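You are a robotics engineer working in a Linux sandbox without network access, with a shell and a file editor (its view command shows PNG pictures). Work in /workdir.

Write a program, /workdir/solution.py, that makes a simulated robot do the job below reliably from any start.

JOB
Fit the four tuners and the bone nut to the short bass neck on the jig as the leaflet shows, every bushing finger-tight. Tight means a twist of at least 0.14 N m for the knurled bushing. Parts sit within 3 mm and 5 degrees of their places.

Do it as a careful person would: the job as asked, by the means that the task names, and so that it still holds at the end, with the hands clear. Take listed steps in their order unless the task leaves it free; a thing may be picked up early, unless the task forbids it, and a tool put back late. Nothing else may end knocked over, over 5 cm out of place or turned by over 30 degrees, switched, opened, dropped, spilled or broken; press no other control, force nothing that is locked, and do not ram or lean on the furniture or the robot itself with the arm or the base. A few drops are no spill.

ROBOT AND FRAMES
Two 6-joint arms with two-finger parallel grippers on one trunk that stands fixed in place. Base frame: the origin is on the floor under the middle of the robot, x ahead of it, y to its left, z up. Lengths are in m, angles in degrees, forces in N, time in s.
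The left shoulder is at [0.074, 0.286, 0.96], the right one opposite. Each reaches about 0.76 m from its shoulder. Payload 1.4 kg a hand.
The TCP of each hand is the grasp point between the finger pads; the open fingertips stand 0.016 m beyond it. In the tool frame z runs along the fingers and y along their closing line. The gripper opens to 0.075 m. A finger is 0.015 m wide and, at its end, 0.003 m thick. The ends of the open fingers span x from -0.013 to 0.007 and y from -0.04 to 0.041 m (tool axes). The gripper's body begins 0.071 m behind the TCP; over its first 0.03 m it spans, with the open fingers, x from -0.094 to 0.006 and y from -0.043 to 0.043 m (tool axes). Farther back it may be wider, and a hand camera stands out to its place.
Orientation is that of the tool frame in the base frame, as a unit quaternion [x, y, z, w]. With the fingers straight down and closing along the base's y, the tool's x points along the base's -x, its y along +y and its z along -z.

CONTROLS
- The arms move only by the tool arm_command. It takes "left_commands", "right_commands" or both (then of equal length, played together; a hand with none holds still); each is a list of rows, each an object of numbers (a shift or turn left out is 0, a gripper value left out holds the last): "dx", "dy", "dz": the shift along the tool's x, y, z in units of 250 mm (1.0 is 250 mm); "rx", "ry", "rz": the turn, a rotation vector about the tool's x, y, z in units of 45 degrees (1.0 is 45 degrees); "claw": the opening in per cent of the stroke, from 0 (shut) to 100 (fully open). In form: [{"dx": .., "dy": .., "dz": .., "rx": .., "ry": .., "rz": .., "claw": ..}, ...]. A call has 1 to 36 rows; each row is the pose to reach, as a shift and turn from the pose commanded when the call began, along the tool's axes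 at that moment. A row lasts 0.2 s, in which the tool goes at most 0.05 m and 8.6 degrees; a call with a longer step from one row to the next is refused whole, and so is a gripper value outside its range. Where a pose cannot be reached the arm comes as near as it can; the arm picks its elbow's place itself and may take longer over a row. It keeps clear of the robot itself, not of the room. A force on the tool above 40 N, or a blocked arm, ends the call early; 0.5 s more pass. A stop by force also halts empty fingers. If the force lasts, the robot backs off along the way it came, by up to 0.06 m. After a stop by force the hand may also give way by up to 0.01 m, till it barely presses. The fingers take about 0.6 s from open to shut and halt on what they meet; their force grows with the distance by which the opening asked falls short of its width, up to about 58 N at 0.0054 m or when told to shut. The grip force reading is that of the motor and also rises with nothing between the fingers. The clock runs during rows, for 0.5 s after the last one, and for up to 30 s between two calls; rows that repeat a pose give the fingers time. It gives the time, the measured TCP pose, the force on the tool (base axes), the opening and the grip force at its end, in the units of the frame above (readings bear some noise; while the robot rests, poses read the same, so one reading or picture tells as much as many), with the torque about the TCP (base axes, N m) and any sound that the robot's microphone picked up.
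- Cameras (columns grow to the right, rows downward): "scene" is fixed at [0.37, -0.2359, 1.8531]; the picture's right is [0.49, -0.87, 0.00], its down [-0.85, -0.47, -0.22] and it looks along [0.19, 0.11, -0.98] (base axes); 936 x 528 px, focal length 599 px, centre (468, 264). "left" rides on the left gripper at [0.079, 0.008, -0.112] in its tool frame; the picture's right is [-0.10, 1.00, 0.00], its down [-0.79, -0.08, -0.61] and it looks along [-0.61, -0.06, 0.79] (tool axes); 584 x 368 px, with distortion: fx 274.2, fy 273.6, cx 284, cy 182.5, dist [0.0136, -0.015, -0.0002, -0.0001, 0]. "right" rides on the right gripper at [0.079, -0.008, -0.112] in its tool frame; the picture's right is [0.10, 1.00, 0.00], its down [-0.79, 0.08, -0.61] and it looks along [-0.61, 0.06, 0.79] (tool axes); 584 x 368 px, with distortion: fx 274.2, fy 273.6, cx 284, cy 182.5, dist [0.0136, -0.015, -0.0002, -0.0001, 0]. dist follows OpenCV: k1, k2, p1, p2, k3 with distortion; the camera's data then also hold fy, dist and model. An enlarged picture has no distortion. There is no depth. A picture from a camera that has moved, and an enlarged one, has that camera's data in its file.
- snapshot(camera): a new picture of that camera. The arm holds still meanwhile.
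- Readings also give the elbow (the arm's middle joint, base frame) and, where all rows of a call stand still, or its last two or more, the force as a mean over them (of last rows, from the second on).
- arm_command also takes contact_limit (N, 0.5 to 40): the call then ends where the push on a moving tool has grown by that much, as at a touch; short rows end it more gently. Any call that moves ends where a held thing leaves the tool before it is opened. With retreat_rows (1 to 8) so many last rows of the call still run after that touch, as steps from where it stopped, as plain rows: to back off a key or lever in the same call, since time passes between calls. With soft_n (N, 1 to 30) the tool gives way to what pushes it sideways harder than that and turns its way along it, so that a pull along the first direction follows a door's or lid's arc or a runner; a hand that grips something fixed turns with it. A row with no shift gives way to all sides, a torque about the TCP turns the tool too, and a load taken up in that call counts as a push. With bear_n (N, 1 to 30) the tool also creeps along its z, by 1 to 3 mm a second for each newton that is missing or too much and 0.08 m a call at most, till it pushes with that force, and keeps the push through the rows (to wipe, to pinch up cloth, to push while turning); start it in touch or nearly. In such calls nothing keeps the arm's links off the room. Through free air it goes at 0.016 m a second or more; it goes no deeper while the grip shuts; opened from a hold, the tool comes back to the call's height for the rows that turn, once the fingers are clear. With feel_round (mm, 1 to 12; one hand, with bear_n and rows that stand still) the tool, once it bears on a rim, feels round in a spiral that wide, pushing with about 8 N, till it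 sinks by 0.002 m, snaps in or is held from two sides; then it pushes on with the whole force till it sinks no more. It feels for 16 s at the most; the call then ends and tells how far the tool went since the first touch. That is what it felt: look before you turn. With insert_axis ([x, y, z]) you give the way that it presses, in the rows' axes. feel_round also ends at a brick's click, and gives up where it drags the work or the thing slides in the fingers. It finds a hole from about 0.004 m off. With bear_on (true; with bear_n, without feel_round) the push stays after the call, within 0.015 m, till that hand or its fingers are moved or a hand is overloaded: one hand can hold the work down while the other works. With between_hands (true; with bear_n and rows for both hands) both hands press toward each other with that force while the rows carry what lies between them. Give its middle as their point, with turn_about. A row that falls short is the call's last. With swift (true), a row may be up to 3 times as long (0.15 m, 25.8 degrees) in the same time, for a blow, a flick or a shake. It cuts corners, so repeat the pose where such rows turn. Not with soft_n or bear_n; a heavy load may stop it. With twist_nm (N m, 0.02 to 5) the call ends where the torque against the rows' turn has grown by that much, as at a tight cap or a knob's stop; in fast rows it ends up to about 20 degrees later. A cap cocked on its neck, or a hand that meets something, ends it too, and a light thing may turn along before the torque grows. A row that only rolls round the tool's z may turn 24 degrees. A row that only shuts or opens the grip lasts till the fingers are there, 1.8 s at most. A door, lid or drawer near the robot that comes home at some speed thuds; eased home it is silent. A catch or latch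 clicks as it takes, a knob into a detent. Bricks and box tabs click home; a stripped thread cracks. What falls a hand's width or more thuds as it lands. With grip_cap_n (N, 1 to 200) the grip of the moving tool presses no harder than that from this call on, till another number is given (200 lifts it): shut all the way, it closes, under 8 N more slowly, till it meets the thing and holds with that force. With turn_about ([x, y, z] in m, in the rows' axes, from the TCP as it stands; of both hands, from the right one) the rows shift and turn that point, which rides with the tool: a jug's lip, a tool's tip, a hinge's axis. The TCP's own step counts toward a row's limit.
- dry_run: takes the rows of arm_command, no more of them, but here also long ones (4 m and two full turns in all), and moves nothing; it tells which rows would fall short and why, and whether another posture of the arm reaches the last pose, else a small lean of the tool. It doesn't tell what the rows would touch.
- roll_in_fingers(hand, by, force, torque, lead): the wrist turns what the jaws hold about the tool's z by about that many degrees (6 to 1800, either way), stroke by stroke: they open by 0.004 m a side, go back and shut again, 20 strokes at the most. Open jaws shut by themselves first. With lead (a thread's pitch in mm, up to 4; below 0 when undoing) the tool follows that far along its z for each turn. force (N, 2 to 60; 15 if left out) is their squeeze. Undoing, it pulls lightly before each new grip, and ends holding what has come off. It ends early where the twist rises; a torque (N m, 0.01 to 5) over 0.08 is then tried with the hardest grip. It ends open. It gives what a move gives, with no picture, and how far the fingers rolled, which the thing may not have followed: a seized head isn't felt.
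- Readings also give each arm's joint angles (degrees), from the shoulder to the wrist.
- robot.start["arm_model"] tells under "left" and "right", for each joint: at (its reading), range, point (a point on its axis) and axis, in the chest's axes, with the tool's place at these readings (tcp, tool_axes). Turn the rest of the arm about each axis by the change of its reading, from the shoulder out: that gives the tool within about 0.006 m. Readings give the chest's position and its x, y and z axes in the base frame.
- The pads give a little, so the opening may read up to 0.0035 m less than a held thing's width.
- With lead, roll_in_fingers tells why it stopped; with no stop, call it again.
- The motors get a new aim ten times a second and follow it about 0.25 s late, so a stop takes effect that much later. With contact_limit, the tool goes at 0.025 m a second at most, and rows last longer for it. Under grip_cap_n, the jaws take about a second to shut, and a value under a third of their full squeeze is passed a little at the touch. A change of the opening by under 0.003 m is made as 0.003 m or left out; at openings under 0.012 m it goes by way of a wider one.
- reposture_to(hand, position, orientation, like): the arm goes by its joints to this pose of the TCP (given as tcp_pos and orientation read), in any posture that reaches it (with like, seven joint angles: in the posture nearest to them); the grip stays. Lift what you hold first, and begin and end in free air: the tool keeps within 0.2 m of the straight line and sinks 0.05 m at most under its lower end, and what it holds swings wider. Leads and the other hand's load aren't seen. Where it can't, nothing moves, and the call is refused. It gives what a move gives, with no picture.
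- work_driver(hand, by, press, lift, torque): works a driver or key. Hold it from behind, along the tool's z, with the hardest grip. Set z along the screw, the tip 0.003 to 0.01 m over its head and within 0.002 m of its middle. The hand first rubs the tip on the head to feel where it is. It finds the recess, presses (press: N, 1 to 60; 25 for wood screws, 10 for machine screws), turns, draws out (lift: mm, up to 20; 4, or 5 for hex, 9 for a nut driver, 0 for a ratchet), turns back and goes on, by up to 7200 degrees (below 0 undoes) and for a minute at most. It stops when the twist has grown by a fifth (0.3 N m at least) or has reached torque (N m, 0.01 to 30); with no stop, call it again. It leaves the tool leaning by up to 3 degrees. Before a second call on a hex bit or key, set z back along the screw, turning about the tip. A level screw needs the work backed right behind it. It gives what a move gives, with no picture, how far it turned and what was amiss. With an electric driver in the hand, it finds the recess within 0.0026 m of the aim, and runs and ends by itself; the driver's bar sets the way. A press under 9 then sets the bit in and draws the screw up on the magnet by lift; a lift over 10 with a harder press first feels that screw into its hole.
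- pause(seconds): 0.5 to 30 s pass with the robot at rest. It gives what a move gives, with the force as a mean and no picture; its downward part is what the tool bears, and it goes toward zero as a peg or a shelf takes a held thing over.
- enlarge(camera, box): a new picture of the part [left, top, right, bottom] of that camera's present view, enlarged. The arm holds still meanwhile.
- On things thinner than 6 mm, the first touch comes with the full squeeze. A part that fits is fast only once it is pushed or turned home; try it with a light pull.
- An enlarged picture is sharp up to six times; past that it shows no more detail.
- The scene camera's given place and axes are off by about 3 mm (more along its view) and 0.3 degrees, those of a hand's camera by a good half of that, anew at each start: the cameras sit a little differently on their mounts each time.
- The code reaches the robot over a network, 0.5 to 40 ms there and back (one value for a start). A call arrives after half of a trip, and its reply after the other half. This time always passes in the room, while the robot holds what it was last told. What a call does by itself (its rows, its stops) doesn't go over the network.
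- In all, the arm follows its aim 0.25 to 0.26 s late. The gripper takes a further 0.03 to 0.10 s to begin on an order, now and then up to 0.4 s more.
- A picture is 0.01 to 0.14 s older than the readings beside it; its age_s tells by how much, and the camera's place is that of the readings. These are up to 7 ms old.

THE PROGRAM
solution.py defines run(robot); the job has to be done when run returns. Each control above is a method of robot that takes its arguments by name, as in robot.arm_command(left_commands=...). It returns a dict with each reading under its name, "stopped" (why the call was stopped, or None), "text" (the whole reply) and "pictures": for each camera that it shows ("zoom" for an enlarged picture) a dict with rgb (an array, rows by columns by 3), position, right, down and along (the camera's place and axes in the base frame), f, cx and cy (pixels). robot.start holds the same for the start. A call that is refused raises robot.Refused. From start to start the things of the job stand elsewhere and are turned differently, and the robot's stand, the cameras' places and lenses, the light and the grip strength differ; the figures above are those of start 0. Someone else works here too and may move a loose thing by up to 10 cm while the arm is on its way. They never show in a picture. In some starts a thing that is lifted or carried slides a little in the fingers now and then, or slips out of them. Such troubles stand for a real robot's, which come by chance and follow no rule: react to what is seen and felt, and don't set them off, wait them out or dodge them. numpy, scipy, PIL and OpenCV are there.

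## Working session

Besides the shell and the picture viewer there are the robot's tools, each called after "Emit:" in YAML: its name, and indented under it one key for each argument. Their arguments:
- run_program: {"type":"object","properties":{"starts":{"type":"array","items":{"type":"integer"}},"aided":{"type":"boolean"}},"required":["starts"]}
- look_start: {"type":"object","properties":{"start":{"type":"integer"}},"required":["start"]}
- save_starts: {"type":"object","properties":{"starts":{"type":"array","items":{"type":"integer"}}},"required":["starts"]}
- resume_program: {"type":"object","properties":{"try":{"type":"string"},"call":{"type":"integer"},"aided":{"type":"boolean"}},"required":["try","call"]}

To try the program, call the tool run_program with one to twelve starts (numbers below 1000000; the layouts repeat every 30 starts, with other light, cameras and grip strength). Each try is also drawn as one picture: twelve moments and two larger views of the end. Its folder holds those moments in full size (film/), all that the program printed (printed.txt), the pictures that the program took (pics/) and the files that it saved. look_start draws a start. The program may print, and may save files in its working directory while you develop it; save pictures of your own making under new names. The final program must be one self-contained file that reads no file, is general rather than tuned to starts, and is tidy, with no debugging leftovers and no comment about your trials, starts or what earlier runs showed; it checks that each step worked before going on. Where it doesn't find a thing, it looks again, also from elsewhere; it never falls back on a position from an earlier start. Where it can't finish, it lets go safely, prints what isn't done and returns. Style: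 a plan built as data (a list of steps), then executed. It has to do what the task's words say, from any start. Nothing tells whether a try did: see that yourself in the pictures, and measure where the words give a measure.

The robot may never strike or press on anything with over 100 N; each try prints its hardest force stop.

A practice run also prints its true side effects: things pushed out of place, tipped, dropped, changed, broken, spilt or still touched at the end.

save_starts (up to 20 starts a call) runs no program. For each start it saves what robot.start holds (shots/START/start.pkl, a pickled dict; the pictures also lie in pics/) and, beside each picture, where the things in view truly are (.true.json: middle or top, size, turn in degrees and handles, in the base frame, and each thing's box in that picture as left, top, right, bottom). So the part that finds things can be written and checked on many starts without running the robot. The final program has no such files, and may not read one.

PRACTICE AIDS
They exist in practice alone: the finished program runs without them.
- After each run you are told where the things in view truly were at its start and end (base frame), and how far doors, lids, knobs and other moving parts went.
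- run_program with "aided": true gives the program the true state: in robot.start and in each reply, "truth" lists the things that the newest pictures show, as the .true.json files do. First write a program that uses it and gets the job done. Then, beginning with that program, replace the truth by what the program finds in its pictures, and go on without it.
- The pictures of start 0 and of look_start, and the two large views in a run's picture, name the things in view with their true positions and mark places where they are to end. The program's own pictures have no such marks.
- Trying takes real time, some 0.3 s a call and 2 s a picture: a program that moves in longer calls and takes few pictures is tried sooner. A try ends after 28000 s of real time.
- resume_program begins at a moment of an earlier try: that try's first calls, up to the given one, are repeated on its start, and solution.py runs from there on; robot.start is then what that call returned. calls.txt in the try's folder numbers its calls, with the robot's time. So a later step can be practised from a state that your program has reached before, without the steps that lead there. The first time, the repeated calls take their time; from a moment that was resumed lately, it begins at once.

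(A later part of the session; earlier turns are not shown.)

```bash
cd /workdir; cat src/30_arm* src/40_cell*
```

```text
# ---------------------------------------------------------------- the arms (joints in degrees)

UPPER_ARM, FOREARM, CRANK, WRIST, HAND, TCP_OFFSET = 0.264, 0.2522, 13.76, 0.0739, 0.1664, 0.044
LEAST_BEND, BEND = 10, np.array([0, -0.49, 1, -0.51, 0, 0])
LIMITS = np.array([[-148, -88, CRANK + LEAST_BEND, -88, 2, -118], [173, 118, 175, 88, 178, 118]])
FOLDED = np.array([-120.0, 8, 96, 61, 90, 0])
STIFFNESS = np.array([80.0, 80, 80, 10, 10, 10]) * DEG
BACKLASH = np.array([0.11, 0.06, 0.01, 0.02, 0.09, 0.05])
SCATTER = np.array([0.12, 0.22, 0.4, 0.25, 0.15, 0.14])
MOST_BIAS = np.array([0.15, 0.25, 0, 0.3, 0.15, 0.15])
LEAST_STEP = np.array([0.15, 0.45, 0.5, 0.2, 0.15, 0.15])
JOINT_SETS = [np.flatnonzero(chosen) for chosen in itertools.product((0, 1), repeat=6)][1:]
TRIMS = 14
STROKE = 0.075
PAD = np.array([2.0, 0.0, 10.3]) * MM
NO_LOAD = (0.0, (0, 0, 0))
DOWN, SIDEWAYS = np.eye(6)[[1, 4]]

# An arm that rests further than this behind its aim counts as blocked.  Under a heavy load, the
# joints that are to stay are therefore left to their friction.
MOST_LEAD, EASED = np.array([0.06, 9 * DEG]), np.array([0, 0.7, 0.7, 0.7, 0, 0])

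# What the filter learns: joint offsets, the shoulder's pose, two link lengths, the give of three
# joints under gravity, a rest that holds only near the present posture, and a shift of the tool.
ERROR_START = np.r_[np.zeros(6), 2 * MM, 0, -3 * MM, 0, -0.7 * DEG, 0, 0, 0, 0.06, 0, 0.24, np.zeros(9)]
ERROR_SPREAD = np.r_[0.6, 0.8, 0.6, 3.2, 1.6, 2.2, spread(6, 2, 0.35, 0.15), MM, MM,
                     0.04, 0.1, 0.2, spread(0.8, 0.8, 0.17, 0.17), 3.5 * MM, 1.5 * MM, 2 * MM]
LOCAL, TOOL_SHIFT = slice(17, 23), slice(23, 26)
UPRIGHT = np.array([0.0, 30, 90, 60, 90, 0])


def shoulder(side):
    return np.array([0.06, -0.3 * side, 0.96])


def chain(side, q, longer=(0.0, 0.0)):
    """The tool's pose, and each joint's axis with a point on it; side is 1 for the right arm."""
    swing = shift(*shoulder(side)) @ turn("z", side * q[0])
    pitches = np.array([q[1], q[1] + q[2] - CRANK, q[1] + q[2] + q[3]]) * DEG
    lengths = np.array([UPPER_ARM + longer[0], FOREARM + longer[1], WRIST])
    local = np.zeros((6, 3))
    local[2:5, 0], local[2:5, 2] = (lengths * np.sin(pitches)).cumsum(), (lengths * np.cos(pitches)).cumsum()
    local[1:, 0] += 0.02
    local[5] = local[4]
    wrist = swing @ shift(*local[4]) @ turn("y", pitches[2] / DEG) @ turn("x", side * (q[4] - 90))
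    axes = np.array([(0, 0, side), *[swing[:3, 1]] * 3, side * wrist[:3, 0], side * wrist[:3, 2]])
    return wrist @ turn("z", side * q[5]) @ shift(TCP_OFFSET, 0, HAND), axes, apply(swing, local)


def joints_for(side, pose):
    """The joint angles for a pose of the tool; the elbow comes out straight where it is too far."""
    wrist = apply(pose, (-TCP_OFFSET, 0, -HAND)) - shoulder(side)
    swing = np.arctan2(wrist[1], wrist[0]) / DEG
    local = turn("z", -swing) @ pose
    across, pitch = np.arcsin(np.clip(-local[1, 2], -1, 1)), np.arctan2(local[0, 2], local[2, 2]) % (2 * np.pi)
    roll = heading(turn("x", -across / DEG) @ turn("y", -pitch / DEG) @ local)
    out, up = np.hypot(*wrist[:2]) - 0.02 - WRIST * np.sin(pitch), wrist[2] - WRIST * np.cos(pitch)
    bend = np.arccos(np.clip((out ** 2 + up ** 2 - UPPER_ARM ** 2 - FOREARM ** 2)
                             / (2 * UPPER_ARM * FOREARM), -1, 1))
    lift = np.arctan2(out, up) - np.arctan2(FOREARM * np.sin(bend), UPPER_ARM + FOREARM * np.cos(bend))
    return np.array([side * swing, lift / DEG, bend / DEG + CRANK, (pitch - lift - bend) / DEG - CRANK,
                     side * across / DEG + 90, side * roll])


def jacobian(side, q, point=(0, 0, 0)):
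    """The shift of a point that rides with the tool, and the tool's turn, for one degree of each joint."""
    tool, axes, points = chain(side, q)
    return np.vstack([np.cross(axes, apply(tool, point) - points).T, axes.T]) * DEG


def damped(slope, miss, damping):
    """The damped least-squares step that makes up for a miss."""
    return slope.T @ np.linalg.solve(slope @ slope.T + damping ** 2 * np.eye(len(miss)), miss)


def gravity(side, q, load=NO_LOAD):
    """The torques on the joints from the arm's own weight, and from a load (kg, place in tool axes)."""
    tool, axes, points = chain(side, q)
    places = np.vstack([points[2:5], apply(tool, [(-0.041, 0, -0.11), load[1]])])
    lever = places[:, None] - points
    torques = 9.81 * (axes[:, 1] * lever[..., 0] - axes[:, 0] * lever[..., 1])
    carried = np.arange(6) <= np.array([[1], [2], [3], [5]])
    return np.array([1.1, 0.68, 0.22, 1.0]) @ (torques[:4] * carried), load[0] * torques[4]


def room(q):
    """How many degrees the joints keep from their limits."""
    return min((q - LIMITS[0]).min(), (LIMITS[1] - q).min())


class Arm:
    """One arm: where it truly is, and moves that allow for its friction.

    aim holds what the joints were last told; after a halt that is known only roughly, and the arm
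    is adrift.  q holds their readings plus the nudge, and is what postures are planned in.
    pose() gives the hand's place among the things, as learned from pictures.
    """

    def __init__(self, robot, name):
        self.robot, self.name, self.side = robot, name, 1 if name == "right" else -1
        self.errors, self.doubt = ERROR_START.copy(), np.diag(ERROR_SPREAD ** 2)
        self.q = self.reading = self.aim = self.mount = self.held = self.grip = self.taken_from = self.held_width = None
        self.play, self.bias, self.bias_doubt = np.zeros(6), np.zeros(6), np.full(6, 0.01)
        self.load, self.adrift, self.offset_slope = NO_LOAD, True, jacobian(self.side, UPRIGHT)[:3]
        self.read(robot.start)
        self.last_seen_at = self.q

    def read(self, reply):
        rounded = np.delete(reply[self.name + "_joint angles"], 2)
        miss = reply[self.name + "_tcp_pos"] - chain(self.side, rounded)[0][:3, 3]
        self.reading = rounded + damped(jacobian(self.side, rounded)[:3], miss, 0.0035)
        q = self.reading + self.nudge(self.reading)
        if self.q is not None:
            step = q - self.q
            self.play = np.clip(self.play - step * (np.abs(step) > 0.07), -BACKLASH, BACKLASH)
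        self.q, self.width = q, reply[self.name + "_grip_width"]
        self.force, self.moment = (np.array(reply[self.name + key]) for key in ("_ft_force", "_moment"))
        if self.held:
            self.held.pose = self.pose() @ self.grip

    # ---- where the hand is

    def nudge(self, reading, errors=None):
        """How far the joints stand from a reading, so that their offsets hardly shift an upright tool.

        It grows as the elbow straightens, and follows the reading by about a degree a row.
        """
        errors = self.errors if errors is None else errors
        twist = np.r_[errors[TOOL_SHIFT] - self.offset_slope @ errors[:6], 0, 0, 0]
        return damped(jacobian(self.side, reading), twist, 0.01 * DEG)

    def lost_bend(self, q):
        """The square of the least bend that the nudge leaves the elbow; below zero where it straightens it."""
        return 4 * self.nudge(q)[2] * (q[2] - CRANK)

    def reachable(self, q):
        """The posture within the joints' limits; where the elbow would be too straight, the hand falls short."""
        for _ in range(3):
            q = q + max(CRANK + np.sqrt(LEAST_BEND ** 2 + max(self.lost_bend(q), 0)) - q[2], 0) * BEND
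        return np.clip(q, *LIMITS)

    def reading_for(self, q):
        reading = q = self.reachable(q)
        for _ in range(3):
            elbow = (q[2] + CRANK + np.sqrt(max((q[2] - CRANK) ** 2 - self.lost_bend(reading), 0))) / 2
            reading = q - self.nudge(reading + (elbow - reading[2]) * BEND)
        return reading

    def pose(self, q=None, errors=None):
        if q is None:
            q = self.q if errors is None else self.reading + self.nudge(self.reading, errors)
        errors = self.errors if errors is None else errors
        bent = q + errors[:6] + self.play
        bent[1:4] += errors[14:17] * sum(gravity(self.side, q, self.load))[1:4]
        tool = motion(errors[6:12], shoulder(self.side)) @ chain(self.side, bent, errors[12:14])[0]
        return motion(errors[LOCAL], tool[:3, 3]) @ tool

    def solve(self, pose, rounds=3):
        """The posture in which the hand is at that pose."""
        q = joints_for(self.side, pose)
        for _ in range(rounds):
            q = joints_for(self.side, chain(self.side, q)[0] @ inverse(self.pose(q)) @ pose)
        return q

    def eye(self):
        """The camera's pose, how it depends on the errors, and its covariance."""
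        fade = np.ones(len(self.errors))
        fade[LOCAL] = np.exp(-np.sqrt(np.sum((self.q - self.last_seen_at) ** 2) + 9) / 50)
        self.last_seen_at = self.q
        self.errors = ERROR_START + fade * (self.errors - ERROR_START)
        self.doubt = self.doubt * np.outer(fade, fade) + np.diag((1 - fade ** 2) * ERROR_SPREAD ** 2)
        eye = self.pose() @ self.mount
        slope = np.stack([gap(self.pose(errors=self.errors + 0.01 * step) @ self.mount, eye) / (0.01 * step.sum())
                          for step in np.diag(ERROR_SPREAD)], 1)
        return eye, slope, slope @ self.doubt @ slope.T

    def learn(self, slope, miss, information):
        """Takes in how far the camera was found from where it was thought to be."""
        noise = slope @ self.doubt @ slope.T + np.diag(spread(0.25, 0.25, 0.05, 0.05) ** 2)
        gain = self.doubt @ slope.T @ information @ np.linalg.inv(noise @ information + np.eye(6))
        self.errors = self.errors + gain @ miss
        self.doubt = self.doubt - gain @ slope @ self.doubt
        self.q = self.reading + self.nudge(self.reading)
        if self.held:
            self.held.pose = self.pose() @ self.grip

    def hold(self, part, mass, middle=(0, 0, 0)):
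        """Notes that the fingers have shut on a part, which has brought it to their middle."""
        self.held, self.grip = part, inverse(self.pose()) @ part.pose
        self.taken_from, self.held_width = part.pose, self.width
        self.grip[1, 3] -= apply(self.grip, middle)[1]
        self.load = (mass, apply(self.grip, middle))
        part.pose = self.pose() @ self.grip

    def holding(self):
        return self.held is not None and abs(self.width - self.held_width) < min(0.5 * self.held_width, 0.005)

    @property
    def laden(self):
        return self.load[0] > 0.2

    # ---- moves

    def lead(self, q, way):
        """How far the joints' aim has to lead so that they come to rest at q, each going that way or not at all."""
        own, load = gravity(self.side, q, self.load)
        torque, way = np.abs(own + load), np.where(way == 0, EASED * self.laden, way)
        ahead = np.array([0.22, 0.25, 0.6, 0.42, 0.6, 0.5]) + np.array([0, 0.085, 0, 0.42, 0.4, 0]) * torque
        behind = np.array([0.22, 0.0, 0.82, 0.35, 0.6, 0.5]) + np.array([0, 0.148, 0, 0.62, 0.4, 0]) * torque
        return self.bias - load / STIFFNESS + (ahead - behind) / 2 + way * (ahead + behind) / 2

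    def aim_for(self, q, way):
        return self.reading_for(q) + self.lead(q, way)

    def rows_between(self, start, end, pace):
        """The tool's poses from one aim to another, close enough for a row each and for the nudge to keep up."""
        count = 1
        while True:
            aims = np.linspace(start, end, count + 1)
            poses = [chain(self.side, aim)[0] for aim in aims]
            gaps = np.array([gap(b, a) for a, b in zip(poses, poses[1:])]).reshape(-1, 2, 3)
            nudges = np.abs(np.diff([[*self.nudge(aim), 100 / (aim[2] - CRANK)] for aim in aims], axis=0))
            excess = max((np.linalg.norm(gaps, axis=2) / (0.049, 8.4 * DEG)).max() / pace,
                         (nudges[:, :6].max(1) + nudges[:, 6]).max() / 1.1)
            if excess < 1:
                return poses[1:]
            count = int(count * excess) + 1

    def send(self, aims, width=None, hold=2, pace=1.0, wait=0, **options):
        """Goes through the aims, in as many rows as the limits of a row ask for."""
        poses, last = [chain(self.side, self.aim)[0]] * (1 + wait), self.aim
        for aim in aims:
            aim = np.clip(aim, *LIMITS)
            poses, last = poses + self.rows_between(last, aim, pace), aim
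        poses += poses[-1:] * hold
        self.aim = last
        for first in range(0, len(poses) - 1, 36):
            rows = []
            for pose in poses[first + 1:first + 37]:
                twist = gap(inverse(poses[first]) @ pose, np.eye(4)) / np.repeat([0.25, 45 * DEG], 3)
                rows.append(dict(zip(("dx", "dy", "dz", "rx", "ry", "rz"), twist.tolist())))
                if width is not None:
                    rows[-1]["claw"] = float(np.clip(100 * width / STROKE, 0, 100))
            reply = self.robot.arm_command(**{self.name + "_commands": rows}, **options)
            self.read(reply)
            if reply["stopped"]:
                self.aim, self.adrift = self.reading, True
                raise Halt(f"the {self.name} arm was stopped: {reply['stopped']}")

    def reposture(self, q):
        """Goes to a posture by the robot's own means, after which its aim is known again."""
        tool = chain(self.side, q)[0]
        self.read(self.robot.reposture_to(
            hand=self.name, position=tool[:3, 3].tolist(), like=np.insert(q, 2, 0).tolist(),
            orientation=Rotation.from_matrix(tool[:3, :3]).as_quat().tolist()))
        self.aim, self.adrift = np.array(q, float), False

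    def find_aim(self):
        """Ends being adrift; the hand has to be in free air."""
        if self.adrift:
            self.reposture(np.clip(self.aim_for(self.q, 0), LIMITS[0] + 1, LIMITS[1] - 1))

    def aims_along(self, path):
        aims = []
        for start, end in zip([self.q] + list(path), path):
            way = np.sign(end - start) * (np.abs(end - start) > 0.12)
            if np.abs(end - start).max() > 12:
                aims.append(self.aim_for(start + (end - start) * 3 / np.abs(end - start).max(), way))
            if way.any():
                pieces = int(abs(end[2] - start[2]) / 25) + 1
                aims += [self.aim_for(q, way) for q in np.linspace(start, end, pieces + 1)[1:]]
        return aims

    def follow(self, path, **options):
        """Goes through the postures of a path."""
        aims = self.aims_along(path)
        self.send(aims + (aims[-1:] + [self.aim_for(path[-1], 0)]) * self.laden, **options)

    def line(self, target, pace=0.4, **options):
        """Goes straight to a pose."""
        start = self.pose()
        way = gap(target, start)
        count = int(max(np.linalg.norm(way[:3]) / 0.015, np.linalg.norm(way[3:]) / (6 * DEG))) + 1
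        self.follow([self.solve(motion(way * share, start[:3, 3]) @ start)
                     for share in np.arange(1, count + 1) / count], pace=pace, **options)

    def lifted(self, q, height, joints=(1, 3)):
        """The posture with the pads that much higher, by the shoulder and the wrist alone."""
< truncated lines 289-363 >
...* np.sum((rest - 0.5).clip(0) ** 2) + 0.3 * rest @ rest + 2000 * self.overreach(change)
                options.append((cost + 0.15 * np.sum((some * SCATTER[joints]) ** 2), change))
            self.step(min(options, key=lambda option: option[0])[1])
        return tries

    def fingers(self, width, hold=3, **options):
        self.send([self.aim], width, hold, **options)
# ---------------------------------------------------------------- the bench and what is on it

WORK_AREA = np.array([(0.28, -0.74), (0.80, 0.66)])
BENCH_EDGE = -0.3

# For each kind: how many there are, the height of its top, the hues in which it stands out,
# the headings to try, and how well the picture has to match at the least.
SEARCH = {
    "jig": (1, 22, [(-1, 0, 0)], range(-12, 13, 3), 0.25),
    "neck": (1, 24, [(0.8, 0.55, -0.3)], range(-42, 43, 3), 0.3),
    "rest": (1, 6, [(-0.6, -0.6, -0.4)], range(-45, 46, 3), 0.4),
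    "tuner": (4, 12, [(-0.55, 0, 1)], range(0, 360, 10), 0.15),
    "nut": (1, NUT_HIGH, [(0, 0.4, 0.9)], range(0, 180, 10), 0.42),
    "bushing": (4, BUSHING_HIGH, [(0.6, 0.3, -0.75), (0.35, 0, -1), (0.7, 0.7, 0)], [0], 0.3),
    "washer": (4, WASHER_THICK, [(-0.6, -0.4, -0.1)], [0], 0.2),
}


def hand_pose(place, yaw, lean):
    """A hand with a level closing line whose fingers lean from straight down toward a heading."""
    return shift(*place) @ turn("z", yaw) @ turn("y", 180 - lean)


class Cell:
    """The robot with its arms, the loose things, and those that have been fitted."""

    def __init__(self, robot):
        self.robot, self.arms = robot, [Arm(robot, "left"), Arm(robot, "right")]
        self.loose, self.fitted, self.missed = [], {}, []
        self.scene, self.scene_error = None, np.eye(4)

    @property
    def things(self):
        return self.loose + list(self.fitted.values())

    @property
    def jig(self):
        return self.fitted["jig", 0]

    def loose_parts(self, kind, goal):
        """The loose parts of a kind, the nearest to the goal first."""
        parts = [part for part in self.loose if part.kind == kind]
        if not parts:
            raise Setback(f"no loose {kind} is to be seen")
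        return sorted(parts, key=lambda part: np.linalg.norm(part.place - goal[:3, 3]))

    def relief(self, margin, without=None):
        surroundings = [Thing("surroundings", self.jig.pose)] if self.fitted else []
        return Relief([thing for thing in self.things if thing is not without] + surroundings, margin)

    def on_bench(self, place):
        return not self.fitted or apply(inverse(self.jig.pose), place)[0] > BENCH_EDGE

    def misgiving(self, hand):
        """The cost of a pose of the hand that is like one in which it has missed a part."""
        return sum(3 * np.exp(-np.sum((gap(hand, pose) / spread(25, 4, 20, 20)) ** 2)) for pose in self.missed)

    # ---- from above

    def enlarged(self, left, top, width, height):
        reply = self.robot.enlarge(camera="scene", box=[left, top, left + width, top + height])
        view = View(reply["pictures"]["zoom"])
        view.pose = self.scene_error @ view.pose
        return view

    def panorama(self):
        """The whole view of the scene camera, three times as sharp."""
        self.scene = self.scene or View(self.robot.snapshot(camera="scene")["pictures"]["scene"])
        width, height = (self.scene.size // 3).tolist()
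        tiles = [[self.enlarged(j * width, i * height, width, height) for j in range(3)] for i in range(3)]
        view = tiles[0][0]
        view.rgb, view.size = np.vstack([np.hstack([tile.rgb for tile in row]) for row in tiles]), 3 * view.size
        return view

    def close_up(self, place):
        size = self.scene.size // 6
        corner = np.clip(self.scene.project(place) - size / 2, 0, self.scene.size - size).astype(int)
        return self.enlarged(*corner.tolist(), *size.tolist())

    def sightings(self, view, model, raised):
        """For each ground, the poses in which a picture may show a thing: on the bench, or on other things."""
        _, top, hues, yaws, _ = SEARCH[model.kind.split()[0]]
        relief = self.relief(0 if raised else 0.005)
        grounds = [(BENCH, WORK_AREA, WOOD, hue) for hue in hues if not raised]
        for thing in self.things * raised:
            for solid in thing.solids:
                if np.ptp(solid.corners[:, :2], axis=0).min() > 0.04 and len(solid.ends):
                    corners = apply(thing.pose, solid.corners)
                    region = corners[:, :2].min(0) - 0.006, corners[:, :2].max(0) + 0.006
                    grounds.append((corners[:, 2].max(), region, solid.colour))
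        for level, *ground in grounds:
            poses = likely_poses(view, model.moved(shift(z=level - BENCH)), top, yaws, *ground)
            poses = [(relief.lay(Thing(model.kind, pose)) if raised else pose, score) for pose, score in poses[:60]
                     if relief.headroom(pose[None, :3, 3]) > -MM and self.on_bench(pose[:3, 3])]
            yield [(pose, score) for pose, score in poses if slant(pose) < 50]

    def examine(self, view, thing):
        """The best fit near a sighting, with its pose; seen at a slant, that may be off by the side that shows."""
        _, top, _, yaws, _ = SEARCH[thing.kind.split()[0]]
        ray, swing = thing.place - view.pose[:3, 3], 0.6 * DEG * (yaws[-1] - yaws[0]) / len(yaws)
        spans = (0.003 + top * MM * min(np.hypot(*ray[:2]) / -ray[2], 2), 0.003, 0, 0, 0, swing)
        moves = grid(thing.place, turn("z", np.arctan2(ray[1], ray[0]) / DEG)[:3, :3], spans, (MM,) * 5 + (swing / 3,))
        fit = best_fit([view], [thing], self.things + [GROUND], thing.place, spread(5, 0, 0, 5 * bool(swing)),
                       moves, 1.5, 2)
        return fit, fit.move @ thing.pose

    def find(self, view, kind, count, raised=False):
        """The loose things of a kind that a picture shows, apart from those that are known.

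        A tuner's case looks alike from four sides, so each of them is tried for its key.
        """
        shape, turns = ("tuner from above", (0, 90, 180, 270)) if kind == "tuner" else (kind, (0,))
        found = []
        for poses in self.sightings(view, Thing(shape, standing(0, 0)), raised):
            for pose, score in poses[:2 * count + 2]:
                fit, pose = max((self.examine(view, Thing(shape, pose @ turn("z", yaw))) for yaw in turns),
                                key=lambda entry: (entry[0].quality - 0.45) * entry[0].count)
                if fit.count > 15 and fit.quality > 0.5 + 0.12 * raised and score * fit.quality > SEARCH[kind][-1]:
                    found.append((score * fit.quality, Thing(kind, pose)))
        chosen = []
        for _, thing in sorted(found, key=lambda entry: -entry[0]):
            if len(chosen) < count and all(np.linalg.norm(thing.place - t.place) > 0.018 for t in chosen):
                chosen.append(thing)
        return chosen

    def seated_washers(self, view):
        """The washers that lie in their seats on the rest's ridge, apart from those that are known."""
        for rest, i in itertools.product([thing for thing in self.loose if thing.kind == "rest"], range(4)):
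            seat = Thing("washer", rest.pose @ shift(0, -SEAT_PITCH * MM * i, RIDGE * MM))
            if all(np.linalg.norm(seat.place - thing.place) > 0.01 for thing in self.loose if thing is not rest):
                fit = Fit([view], [seat], self.things + [GROUND], seat.place, spread(1.5, 0, 0, 0), (2, 1.5))
                if fit.quality > 0.3 and fit.count > 15 and self.lacking("washer"):
                    yield seat.moved(fit.move)

    def lacking(self, kind):
        return max(SEARCH[kind][0] - sum(thing.kind == kind for thing in self.things), 0)

    def find_jig(self, view):
        """Finds the jig; how large and how tilted it appears tells where the scene camera truly is."""
        for jig in self.find(view, "jig", 1):
            seen = Fit([view], [jig], [GROUND], jig.place, spread(10, 10, 0.3, 1), (3, 2, 1.5, 1.5)).move @ jig.pose
            place = seen[:3, 3] + view.pose[:3, 2] * (BENCH - seen[2, 3]) / view.pose[2, 2]
            self.fitted["jig", 0] = Thing("jig", standing(*place[:2], heading(seen)))
            self.scene_error = self.jig.pose @ inverse(seen)
            view.pose = self.scene_error @ view.pose
            return
        raise Setback("the jig is not to be seen")

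    def take_note(self, view):
        """Adds the things that a picture shows and that are not yet known."""
        if not self.fitted:
            self.find_jig(view)
        for kind in SEARCH:
            if kind == "washer":
                self.loose.extend(self.seated_washers(view))
            for raised in (False, True)[:SEARCH[kind][0]]:
                self.loose += self.find(view, kind, self.lacking(kind), raised) if self.lacking(kind) else []

    def survey(self):
        """Finds the things that are not yet known: from above with the arms out of the way, then by the hands."""
        for arm in self.arms:
            self.park(arm)
            arm.doubt = arm.doubt + np.diag(0.2 * ERROR_SPREAD) ** 2
        self.take_note(self.panorama())
        for side, y in ((0, -0.2), (0, 0.0), (0, 0.17), (1, -0.4), (1, -0.6), (1, -0.78)):
            if any(map(self.lacking, SEARCH)):
                with contextlib.suppress(Setback):
                    self.take_turn(self.arms[side])
                    for view in self.look_round(self.arms[side], y, ((0.3, 0.16, 0, 0), (0.45, 0.15, 0, 10))):
                        self.take_note(view)

    # ---- from the hands

    def hand_view(self, arm):
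        view = View(self.robot.snapshot(camera=arm.name)["pictures"][arm.name])
        if arm.mount is None:
            tool = chain(arm.side, arm.reading)[0]
            fingers = hand_parts(tool, arm.width)
            moves = grid(tool[:3, 3], view.pose[:3, :3], (0.004, 0.004, 0, 0, 0, 0), (MM,) * 6)
            fit = best_fit([view], fingers, [], view.pose[:3, 3], spread(1.2, 1.2, 0.15, 0.15), moves)
            arm.mount = inverse(tool) @ inverse(fit.move) @ view.pose
        return view

    def look(self, arm, anchors=None):
        """Learns where a hand is from what its camera shows of the anchors (of all things, if none are named)."""
        view = self.hand_view(arm)
        view.pose, slope, doubt = arm.eye()
        eye, axes = view.pose[:3, 3], view.pose[:3, :3]
        hand = hand_parts(arm.pose(), arm.width) + [arm.held] * bool(arm.held) + [GROUND]
        sight = np.sqrt(np.trace(doubt[3:, 3:]) / 3 + np.trace(doubt[:3, :3]) / 3 / 0.15 ** 2)
        doubt = doubt + np.diag(spread(2, 2, 0.5, 0.5) ** 2)
        for span in (min(4 * sight, 7.2 * DEG), 9.6 * DEG):
            moves = grid(eye, axes, (0, 0, 0, span, span, 0.6 * span), np.array([0, 0, 0, 0.6, 0.6, 1.5]) * DEG)
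            fit = best_fit([view], self.things, hand, eye, doubt, moves, 2.5)
            miss = gap(fit.move @ shift(*eye), shift(*eye))
            if fit.quality > 0.38 and miss @ np.linalg.solve(doubt, miss) < 45:
                break
            if fit.count < 150:
                return view
        else:
            raise Setback(f"the {arm.name} camera does not show what it should")
        anchors = anchors or self.things
        others = [thing.moved(fit.move) for thing in self.things if thing not in anchors]
        fit = Fit([view], anchors, others + hand, eye, spread(10, 10, 3, 3), (3, 1.5), fit.move)
        arm.learn(slope, gap(inverse(fit.move) @ view.pose, view.pose), fit.information)
        view.pose = arm.pose() @ arm.mount
        return view

    def refit(self, arm, views, things, sigma, least=0.3):
        """Corrects the pose of some things that move as one, and tells what share of their edges is seen."""
        others = [t for t in self.things if t not in things] + hand_parts(arm.pose(), arm.width) + [GROUND]
        pivot = apply(arm.pose(), PAD) if arm.held in things else things[0].skin().mean(0)
        fit = best_fit(views, things, others, pivot, sigma, scatter(pivot, sigma))
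        if fit.quality > least:
            for thing in things:
                thing.pose = fit.move @ thing.pose
            if arm.held in things:
                arm.grip = inverse(arm.pose()) @ arm.held.pose
        return fit.quality

    # ---- getting about

    @staticmethod
    def waypoints(arm, start, end):
        """Postures that keep a wide swing from bulging out: folded up, or on the straight line."""
        if min(start[0], end[0]) < FOLDED[0] + 10 < max(start[0], end[0]):
            return [np.r_[max(start[0], end[0]), FOLDED[1:]]]
        if abs(start[0] - end[0]) < 20:
            return []
        middle = arm.pose((start + end) / 2)
        middle[:3, 3] = (arm.pose(start) + arm.pose(end))[:3, 3] / 2
        return [arm.reachable(arm.solve(middle))]

    def travel(self, arm, goal, **options):
        """Takes an arm to a posture, no higher over the things than it must go."""
        relief, points = self.relief(0.012), hand_skin(STROKE)
        if arm.held:
            points = np.vstack([points, apply(inverse(arm.pose()), arm.held.skin())])
        heights = [arm.pose(q)[2, 3] for q in (arm.q, goal)]
        for level in min(heights) + np.arange(0, 0.2, 0.015):
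            ends = [arm.reachable(arm.lifted(q, max(level - z, 0))) for q, z in zip((arm.q, goal), heights)]
            path = [ends[0], *self.waypoints(arm, *ends), ends[1]]
            postures = np.concatenate([np.linspace(a, b, 20) for a, b in zip(path, path[1:])])
            if all(relief.headroom(apply(arm.pose(q), points)) > 0.012 for q in postures):
                return arm.follow(path + [goal], **options)
        raise Setback(f"the {arm.name} arm has no clear way")

    def park(self, arm):
        """Swings an arm back, where it hides nothing from the scene camera."""
        if arm.aim is None:
            arm.reposture(np.r_[-45, FOLDED[1:]])
        if np.abs(arm.q - FOLDED).max() > 5:
            self.travel(arm, FOLDED)

    def look_round(self, arm, y, stops):
        """Yields the hand's views toward y on the jig; a stop tells how far out, how high, how turned and leaning."""
        toward = apply(self.jig.pose, (-0.1, y, 0)) - shoulder(arm.side)
        bearing = np.arctan2(toward[1], toward[0]) / DEG
        for radius, height, yaw, lean in stops:
            place = apply(standing(*shoulder(arm.side)[:2], bearing), (radius, 0, height))
            self.travel(arm, arm.reachable(arm.solve(hand_pose(place, bearing + yaw, lean))), width=STROKE, hold=4)
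            yield self.look(arm)

    def take_turn(self, arm):
        """Parks the other arm; an arm that has not worked yet first looks round to learn its errors."""
        self.park(self.arms[arm is self.arms[0]])
        stops = ((0.38, 0.15, 0, 5), (0.46, 0.14, 30, 30), (0.5, 0.13, -25, 40)) * (arm.mount is None)
        return not list(self.look_round(arm, -0.25 - 0.15 * arm.side, stops))
```

```bash
cd /workdir; sed -n 283,369p src/30_arm.py; cat src/50_grips.py
```

```text
        count = int(max(np.linalg.norm(way[:3]) / 0.015, np.linalg.norm(way[3:]) / (6 * DEG))) + 1
        self.follow([self.solve(motion(way * share, start[:3, 3]) @ start)
                     for share in np.arange(1, count + 1) / count], pace=pace, **options)

    def lifted(self, q, height, joints=(1, 3)):
        """The posture with the pads that much higher, by the shoulder and the wrist alone."""
        q, goal = np.array(q, float), apply(chain(self.side, q)[0], PAD) + (0, 0, height)
        rows = slice(2 if len(joints) == 1 else 0, 3)
        for _ in range(3):
            miss = goal - apply(chain(self.side, q)[0], PAD)
            q[list(joints)] += np.linalg.lstsq(jacobian(self.side, q, PAD)[rows, joints], miss[rows], rcond=None)[0]
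        return q

    def rise(self, height, **options):
        """Goes straight up or down, while the joints that land least exactly stay stuck."""
        count = int(abs(height) / 0.012) + 1
        self.follow([self.lifted(self.q, height * (i + 1) / count) for i in range(count)], **options)

    def press(self, depth, push=0.0):
        """Lowers the hand by the shoulder alone, which then pushes as if to go further by push."""
        self.send([self.aim_for(self.q, 0)] + [self.aim_for(self.lifted(self.q, -share * (depth + push), (1,)), DOWN)
                                               for share in np.linspace(0, 1, 5)])

    def bear(self, push):
        """After a move down, has the shoulder push as if to go further by that much."""
        self.send([self.aim + self.lifted(self.q, -push, (1,)) - self.q])

    def sway(self, angle):
        """While the shoulder pushes, has the wrist draw the hand slowly to either side."""
        self.send([self.aim + side * angle * SIDEWAYS for side in (1, -1, 0)], pace=0.05)

    def step(self, change):
        """Turns some joints a little and leaves the others stuck."""
        way, start = np.sign(change), self.q
        goal = start + (self.play + change + way * BACKLASH) * np.abs(way)
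        lead = self.lead(goal, way)
        further = way * (way * (self.aim - self.reading - (goal - start + lead)) + 0.18).clip(0)
        expected = self.reading_for(goal) + further
        self.send([expected + lead])
        moved = way * (self.q - start) > 0.1
        gain = moved * self.bias_doubt / (self.bias_doubt + SCATTER ** 2)
        self.bias = (self.bias + gain * (expected - self.reading).clip(-1, 1)).clip(-MOST_BIAS, MOST_BIAS)
        self.bias_doubt = (1 - gain) * self.bias_doubt + 0.02 * SCATTER ** 2

    def miss(self, target, point, hover=None):
        """How far a point of the hand is from its target, and how the joints change that.

        With hover, the hand should stand that much higher, on the arc along which press() goes.
        """
        miss, slope = gap(target @ shift(*point), self.pose() @ shift(*point)), jacobian(self.side, self.q, point)
        if hover is None:
            return miss, slope
        shear = np.eye(6)
        shear[:, 2] = -slope[:, 1] / slope[2, 1]
        shear[2, 2] = 1
        return shear @ miss + hover * np.eye(6)[2], shear @ slope

    def overreach(self, change):
        """How much a step would leave the laden arm too far behind its aim."""
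        if not self.laden:
            return 0.0
        lag = jacobian(self.side, self.q) @ self.lead(self.q, np.sign(change))
        return max((np.linalg.norm(lag.reshape(2, 3), axis=1) / MOST_LEAD).max() - 1, 0) ** 2

    def settle(self, target, tolerance, point=PAD, hover=None, tries=TRIMS):
        """Trims the hand's pose, by the joints that land most exactly and ever less strictly.

        It tells how many steps that took.
        """
        for steps in range(tries):
            miss, slope = self.miss(target, point, hover)
            miss, slope = miss / tolerance, slope / tolerance[:, None]
            if np.abs(miss).max() < max(1, 0.7 + 0.1 * steps):
                return steps
            options = []
            for joints in JOINT_SETS:
                some, change = slope[:, joints], np.zeros(6)
                change[joints] = damped(some, miss, 0.14)
                change[joints] = np.copysign(np.abs(change).clip(LEAST_STEP, 6), change)[joints]
                rest = np.abs(miss - slope @ change)
                cost = 4 * np.sum((rest - 0.5).clip(0) ** 2) + 0.3 * rest @ rest + 2000 * self.overreach(change)
                options.append((cost + 0.15 * np.sum((some * SCATTER[joints]) ** 2), change))
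            self.step(min(options, key=lambda option: option[0])[1])
        return tries

    def fingers(self, width, hold=3, **options):
        self.send([self.aim], width, hold, **options)
# ---------------------------------------------------------------- choosing how to take a part

YAW_STEP = 6
YAWS, LEANS = np.arange(0, 360, YAW_STEP), np.arange(0, 66, 4)


def pinch(yaw, lean, corner, back=0.0):
    """The hand's pose in a part's frame, with the pads on its upright axis, or back from it."""
    height = corner + 4 * (np.sin(lean * DEG) + np.cos(lean * DEG))
    return turn("z", yaw) @ hand_pose((-back * MM, 0, height * MM), 0, lean) @ shift(*-PAD)


@dataclasses.dataclass
class Hold:
    """A way to hold a part; lengths are in mm."""
    width: float            # between the pads
    opening: float          # of the fingers on their way to it
    release: float          # of the fingers as they leave it in its place; 0 if it cannot be fitted so
    force: float            # of the grip
    corners: tuple = ()     # heights of the fingers' lowest corner above its base
    tilt: float = 0.0       # how far it may lean when it is fitted
    yaws: tuple = tuple(YAWS)
    backs: tuple = (0.0,)   # how far the pads may stay back from its axis

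    @property
    def squares(self):
        """Whether the pads meet flat faces, and so turn the part square to them."""
        return len(self.yaws) < len(YAWS)

    @property
    def flush(self):
        """Whether the fingers have to come down on what the part lies on."""
        return 0 < self.corners[0] < 1

    @property
    def grips(self):
        return np.array(list(itertools.product(LEANS, self.corners, self.backs)))


HOLDS = {
    "tuner": [Hold(11.8, 34, 30, 40, (20, 25))],
    "washer": [Hold(24.0, 50, 36, 20, (-3.5,), 16), Hold(24.0, 44, 36, 20, (0.6,), 16)],
    "bushing": [Hold(20.3, 40, 34, 20, (2.0,), 12)],
    "nut": [Hold(4.8, 24, 18, 30, (5.7, 7.0), 12, (0, 180)), Hold(38.0, 52, 0, 20, (1.2,), 0, (90, 270), (0, 4, 5))],
}
MASS = {"tuner": 0.06, "neck": 0.42}
PERIOD = {"tuner": 360, "nut": 180}


def strain(arm, hand):
    """The cost of a pose of the hand that takes the joints near their limits."""
    if room(joints_for(arm.side, hand)) < -14:
        return np.inf
    q = arm.solve(hand, 1)
    if room(q) > 1:
        q[2] = CRANK + np.sqrt(max((q[2] - CRANK) ** 2 - max(arm.lost_bend(q), 0), 0))
    margins = np.minimum(q - LIMITS[0], LIMITS[1] - q)
    return np.sum((1 - margins / np.array([15, 15, 20, 15, 20, 15])).clip(0) ** 2 * 4) if room(q) > 1 else np.inf


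@dataclasses.dataclass
class Leg:
    """One carry: the grip in the part's frame, where the part goes, and how much it then leans."""
    cost: float
    arm: Arm = None
    hold: Hold = None
    grip: np.ndarray = None
    goal: np.ndarray = None
    tilt: float = 0.0
    last: bool = True


class Planner:
    """Finds a grip with which an arm can take a part and fit it, or else a place to set it down first."""

    def __init__(self, cell, part):
        self.cell, self.part = cell, part
        self.reliefs = [cell.relief(margin, part) for margin in (0.002, 0.006, 0.012)]
        self.alike = range(0, len(YAWS), PERIOD.get(part.kind, YAW_STEP) // YAW_STEP)

    def costs(self, arm, pose, hold, opening):
        """The cost of each heading and grip of the hand for the part at that pose."""
        costs = np.full((len(YAWS), len(hold.grips)), np.inf)
        if np.linalg.norm((pose[:3, 3] - shoulder(arm.side))[:2]) > 0.77:
            return costs
        opened, closed = hand_skin(opening * MM), hand_skin(hold.width * MM)
        for yaw, (j, (lean, corner, back)) in itertools.product(hold.yaws, enumerate(hold.grips)):
            hand = pose @ pinch(yaw, lean, corner, back)
            cost = strain(arm, hand)
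            if cost < np.inf:
                points = apply(hand, opened)
                tight = [relief.headroom(points) < 0.5 * MM for relief in self.reliefs]
                blocked = tight[0] or self.reliefs[0].headroom(apply(hand, closed)) < 0.5 * MM
                cost += np.inf if blocked else 1.5 * tight[1] + 0.4 * tight[2] + self.cell.misgiving(hand)
                costs[yaw // YAW_STEP, j] = cost + 0.01 * lean + 0.1 * (corner - hold.corners[0] + back)
        return costs

    @staticmethod
    def pair(start, end, hold, tilt):
        """For each turn of the part between two tables: the least cost, and the entries that give it."""
        lean, corner, back = np.abs(hold.grips[:, None] - hold.grips).T
        change = np.where((lean <= tilt) & (corner + back == 0), 1.5 * lean / max(tilt, 1), np.inf)
        best = []
        for turned in range(len(YAWS)):
            total = start[:, :, None] + change + np.roll(end, -turned, 0)[:, None]
            best.append((total.min(), *np.unravel_index(total.argmin(), total.shape)))
        return best

    def spots(self, *arms):
        """Free places on the bench, the likeliest for a handover between those arms first."""
        jig = self.cell.jig.place
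        x, y = np.meshgrid(np.arange(-0.265, -0.07, 0.01) + jig[0], np.arange(-0.4, jig[1] + 0.13, 0.01))
        places = np.stack([x.ravel(), y.ravel(), np.full(x.size, BENCH)], 1)
        relief = self.reliefs[0]
        free = MM * cv2.distanceTransform(np.uint8(relief.heights == 0), cv2.DIST_L2, 3)[tuple(relief.cells(places).T)]
        rank = 0.1 * np.linalg.norm(places - self.part.place, axis=1) - free.clip(0, 0.045) + 9 * (free < 0.022)
        for arm in arms:
            rank += (np.linalg.norm((places - shoulder(arm.side))[:, :2], axis=1) - 0.48).clip(0)
        for _ in range(8):
            place = places[rank.argmin()]
            rank[np.linalg.norm(places - place, axis=1) < 0.05] = 99
            yield standing(*place[:2])

    def direct(self, goal, hold, takes):
        """The best carry straight to the goal."""
        best = Leg(np.inf)
        for arm, take in zip(self.cell.arms, takes):
            pairs = self.pair(take, self.costs(arm, goal, hold, hold.release), hold, hold.tilt)
            for turned in self.alike:
                cost, i, j, k = pairs[turned]
                if cost < best.cost:
                    best = Leg(cost, arm, hold, pinch(YAWS[i], *hold.grips[j]), goal @ turn("z", YAWS[turned]),
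                               hold.grips[k, 0] - hold.grips[j, 0])
        return best

    def staged(self, goal, hold, takes, best):
        """A carry to a place on the bench from which the part can be fitted, if that beats the best so far."""
        arms, then = self.cell.arms, [other for other in HOLDS[self.part.kind] if other.release][-1]
        fits = [self.costs(arm, goal, then, then.release) for arm in arms]
        first, second = (int(np.argmin([table.min() for table in tables])) for tables in (takes, fits))
        least = takes[first].min() + fits[second].min() + 3.0
        for spot in self.spots(arms[first], arms[second]):
            if best.cost <= least + 1.2:
                break
            down = self.costs(arms[first], spot, hold, hold.opening)
            up = self.costs(arms[second], spot, then, then.opening)
            back = np.array(self.pair(fits[second], up, then, then.tilt))[:, 0]
            for turned, (cost, i, j, _) in enumerate(self.pair(takes[first], down, hold, 0)):
                cost += np.roll(back, -turned)[self.alike].min() + 3.0
                pose = spot @ turn("z", YAWS[turned])
                if cost < best.cost and self.reliefs[1].headroom(Thing(self.part.kind, pose).skin()) > -MM:
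                    best = Leg(cost, arms[first], hold, pinch(YAWS[i], *hold.grips[j]), pose, 0, False)
        return best

    def leg(self, goal):
        """The next carry that brings the part toward its goal; its cost is infinite if there is none."""
        for hold in HOLDS[self.part.kind]:
            takes = [self.costs(arm, self.part.pose, hold, hold.opening) for arm in self.cell.arms]
            best = self.direct(goal, hold, takes) if hold.release else Leg(np.inf)
            if best.cost > 4.2:
                best = self.staged(goal, hold, takes, best)
            if best.cost < np.inf:
                break
        return best
```

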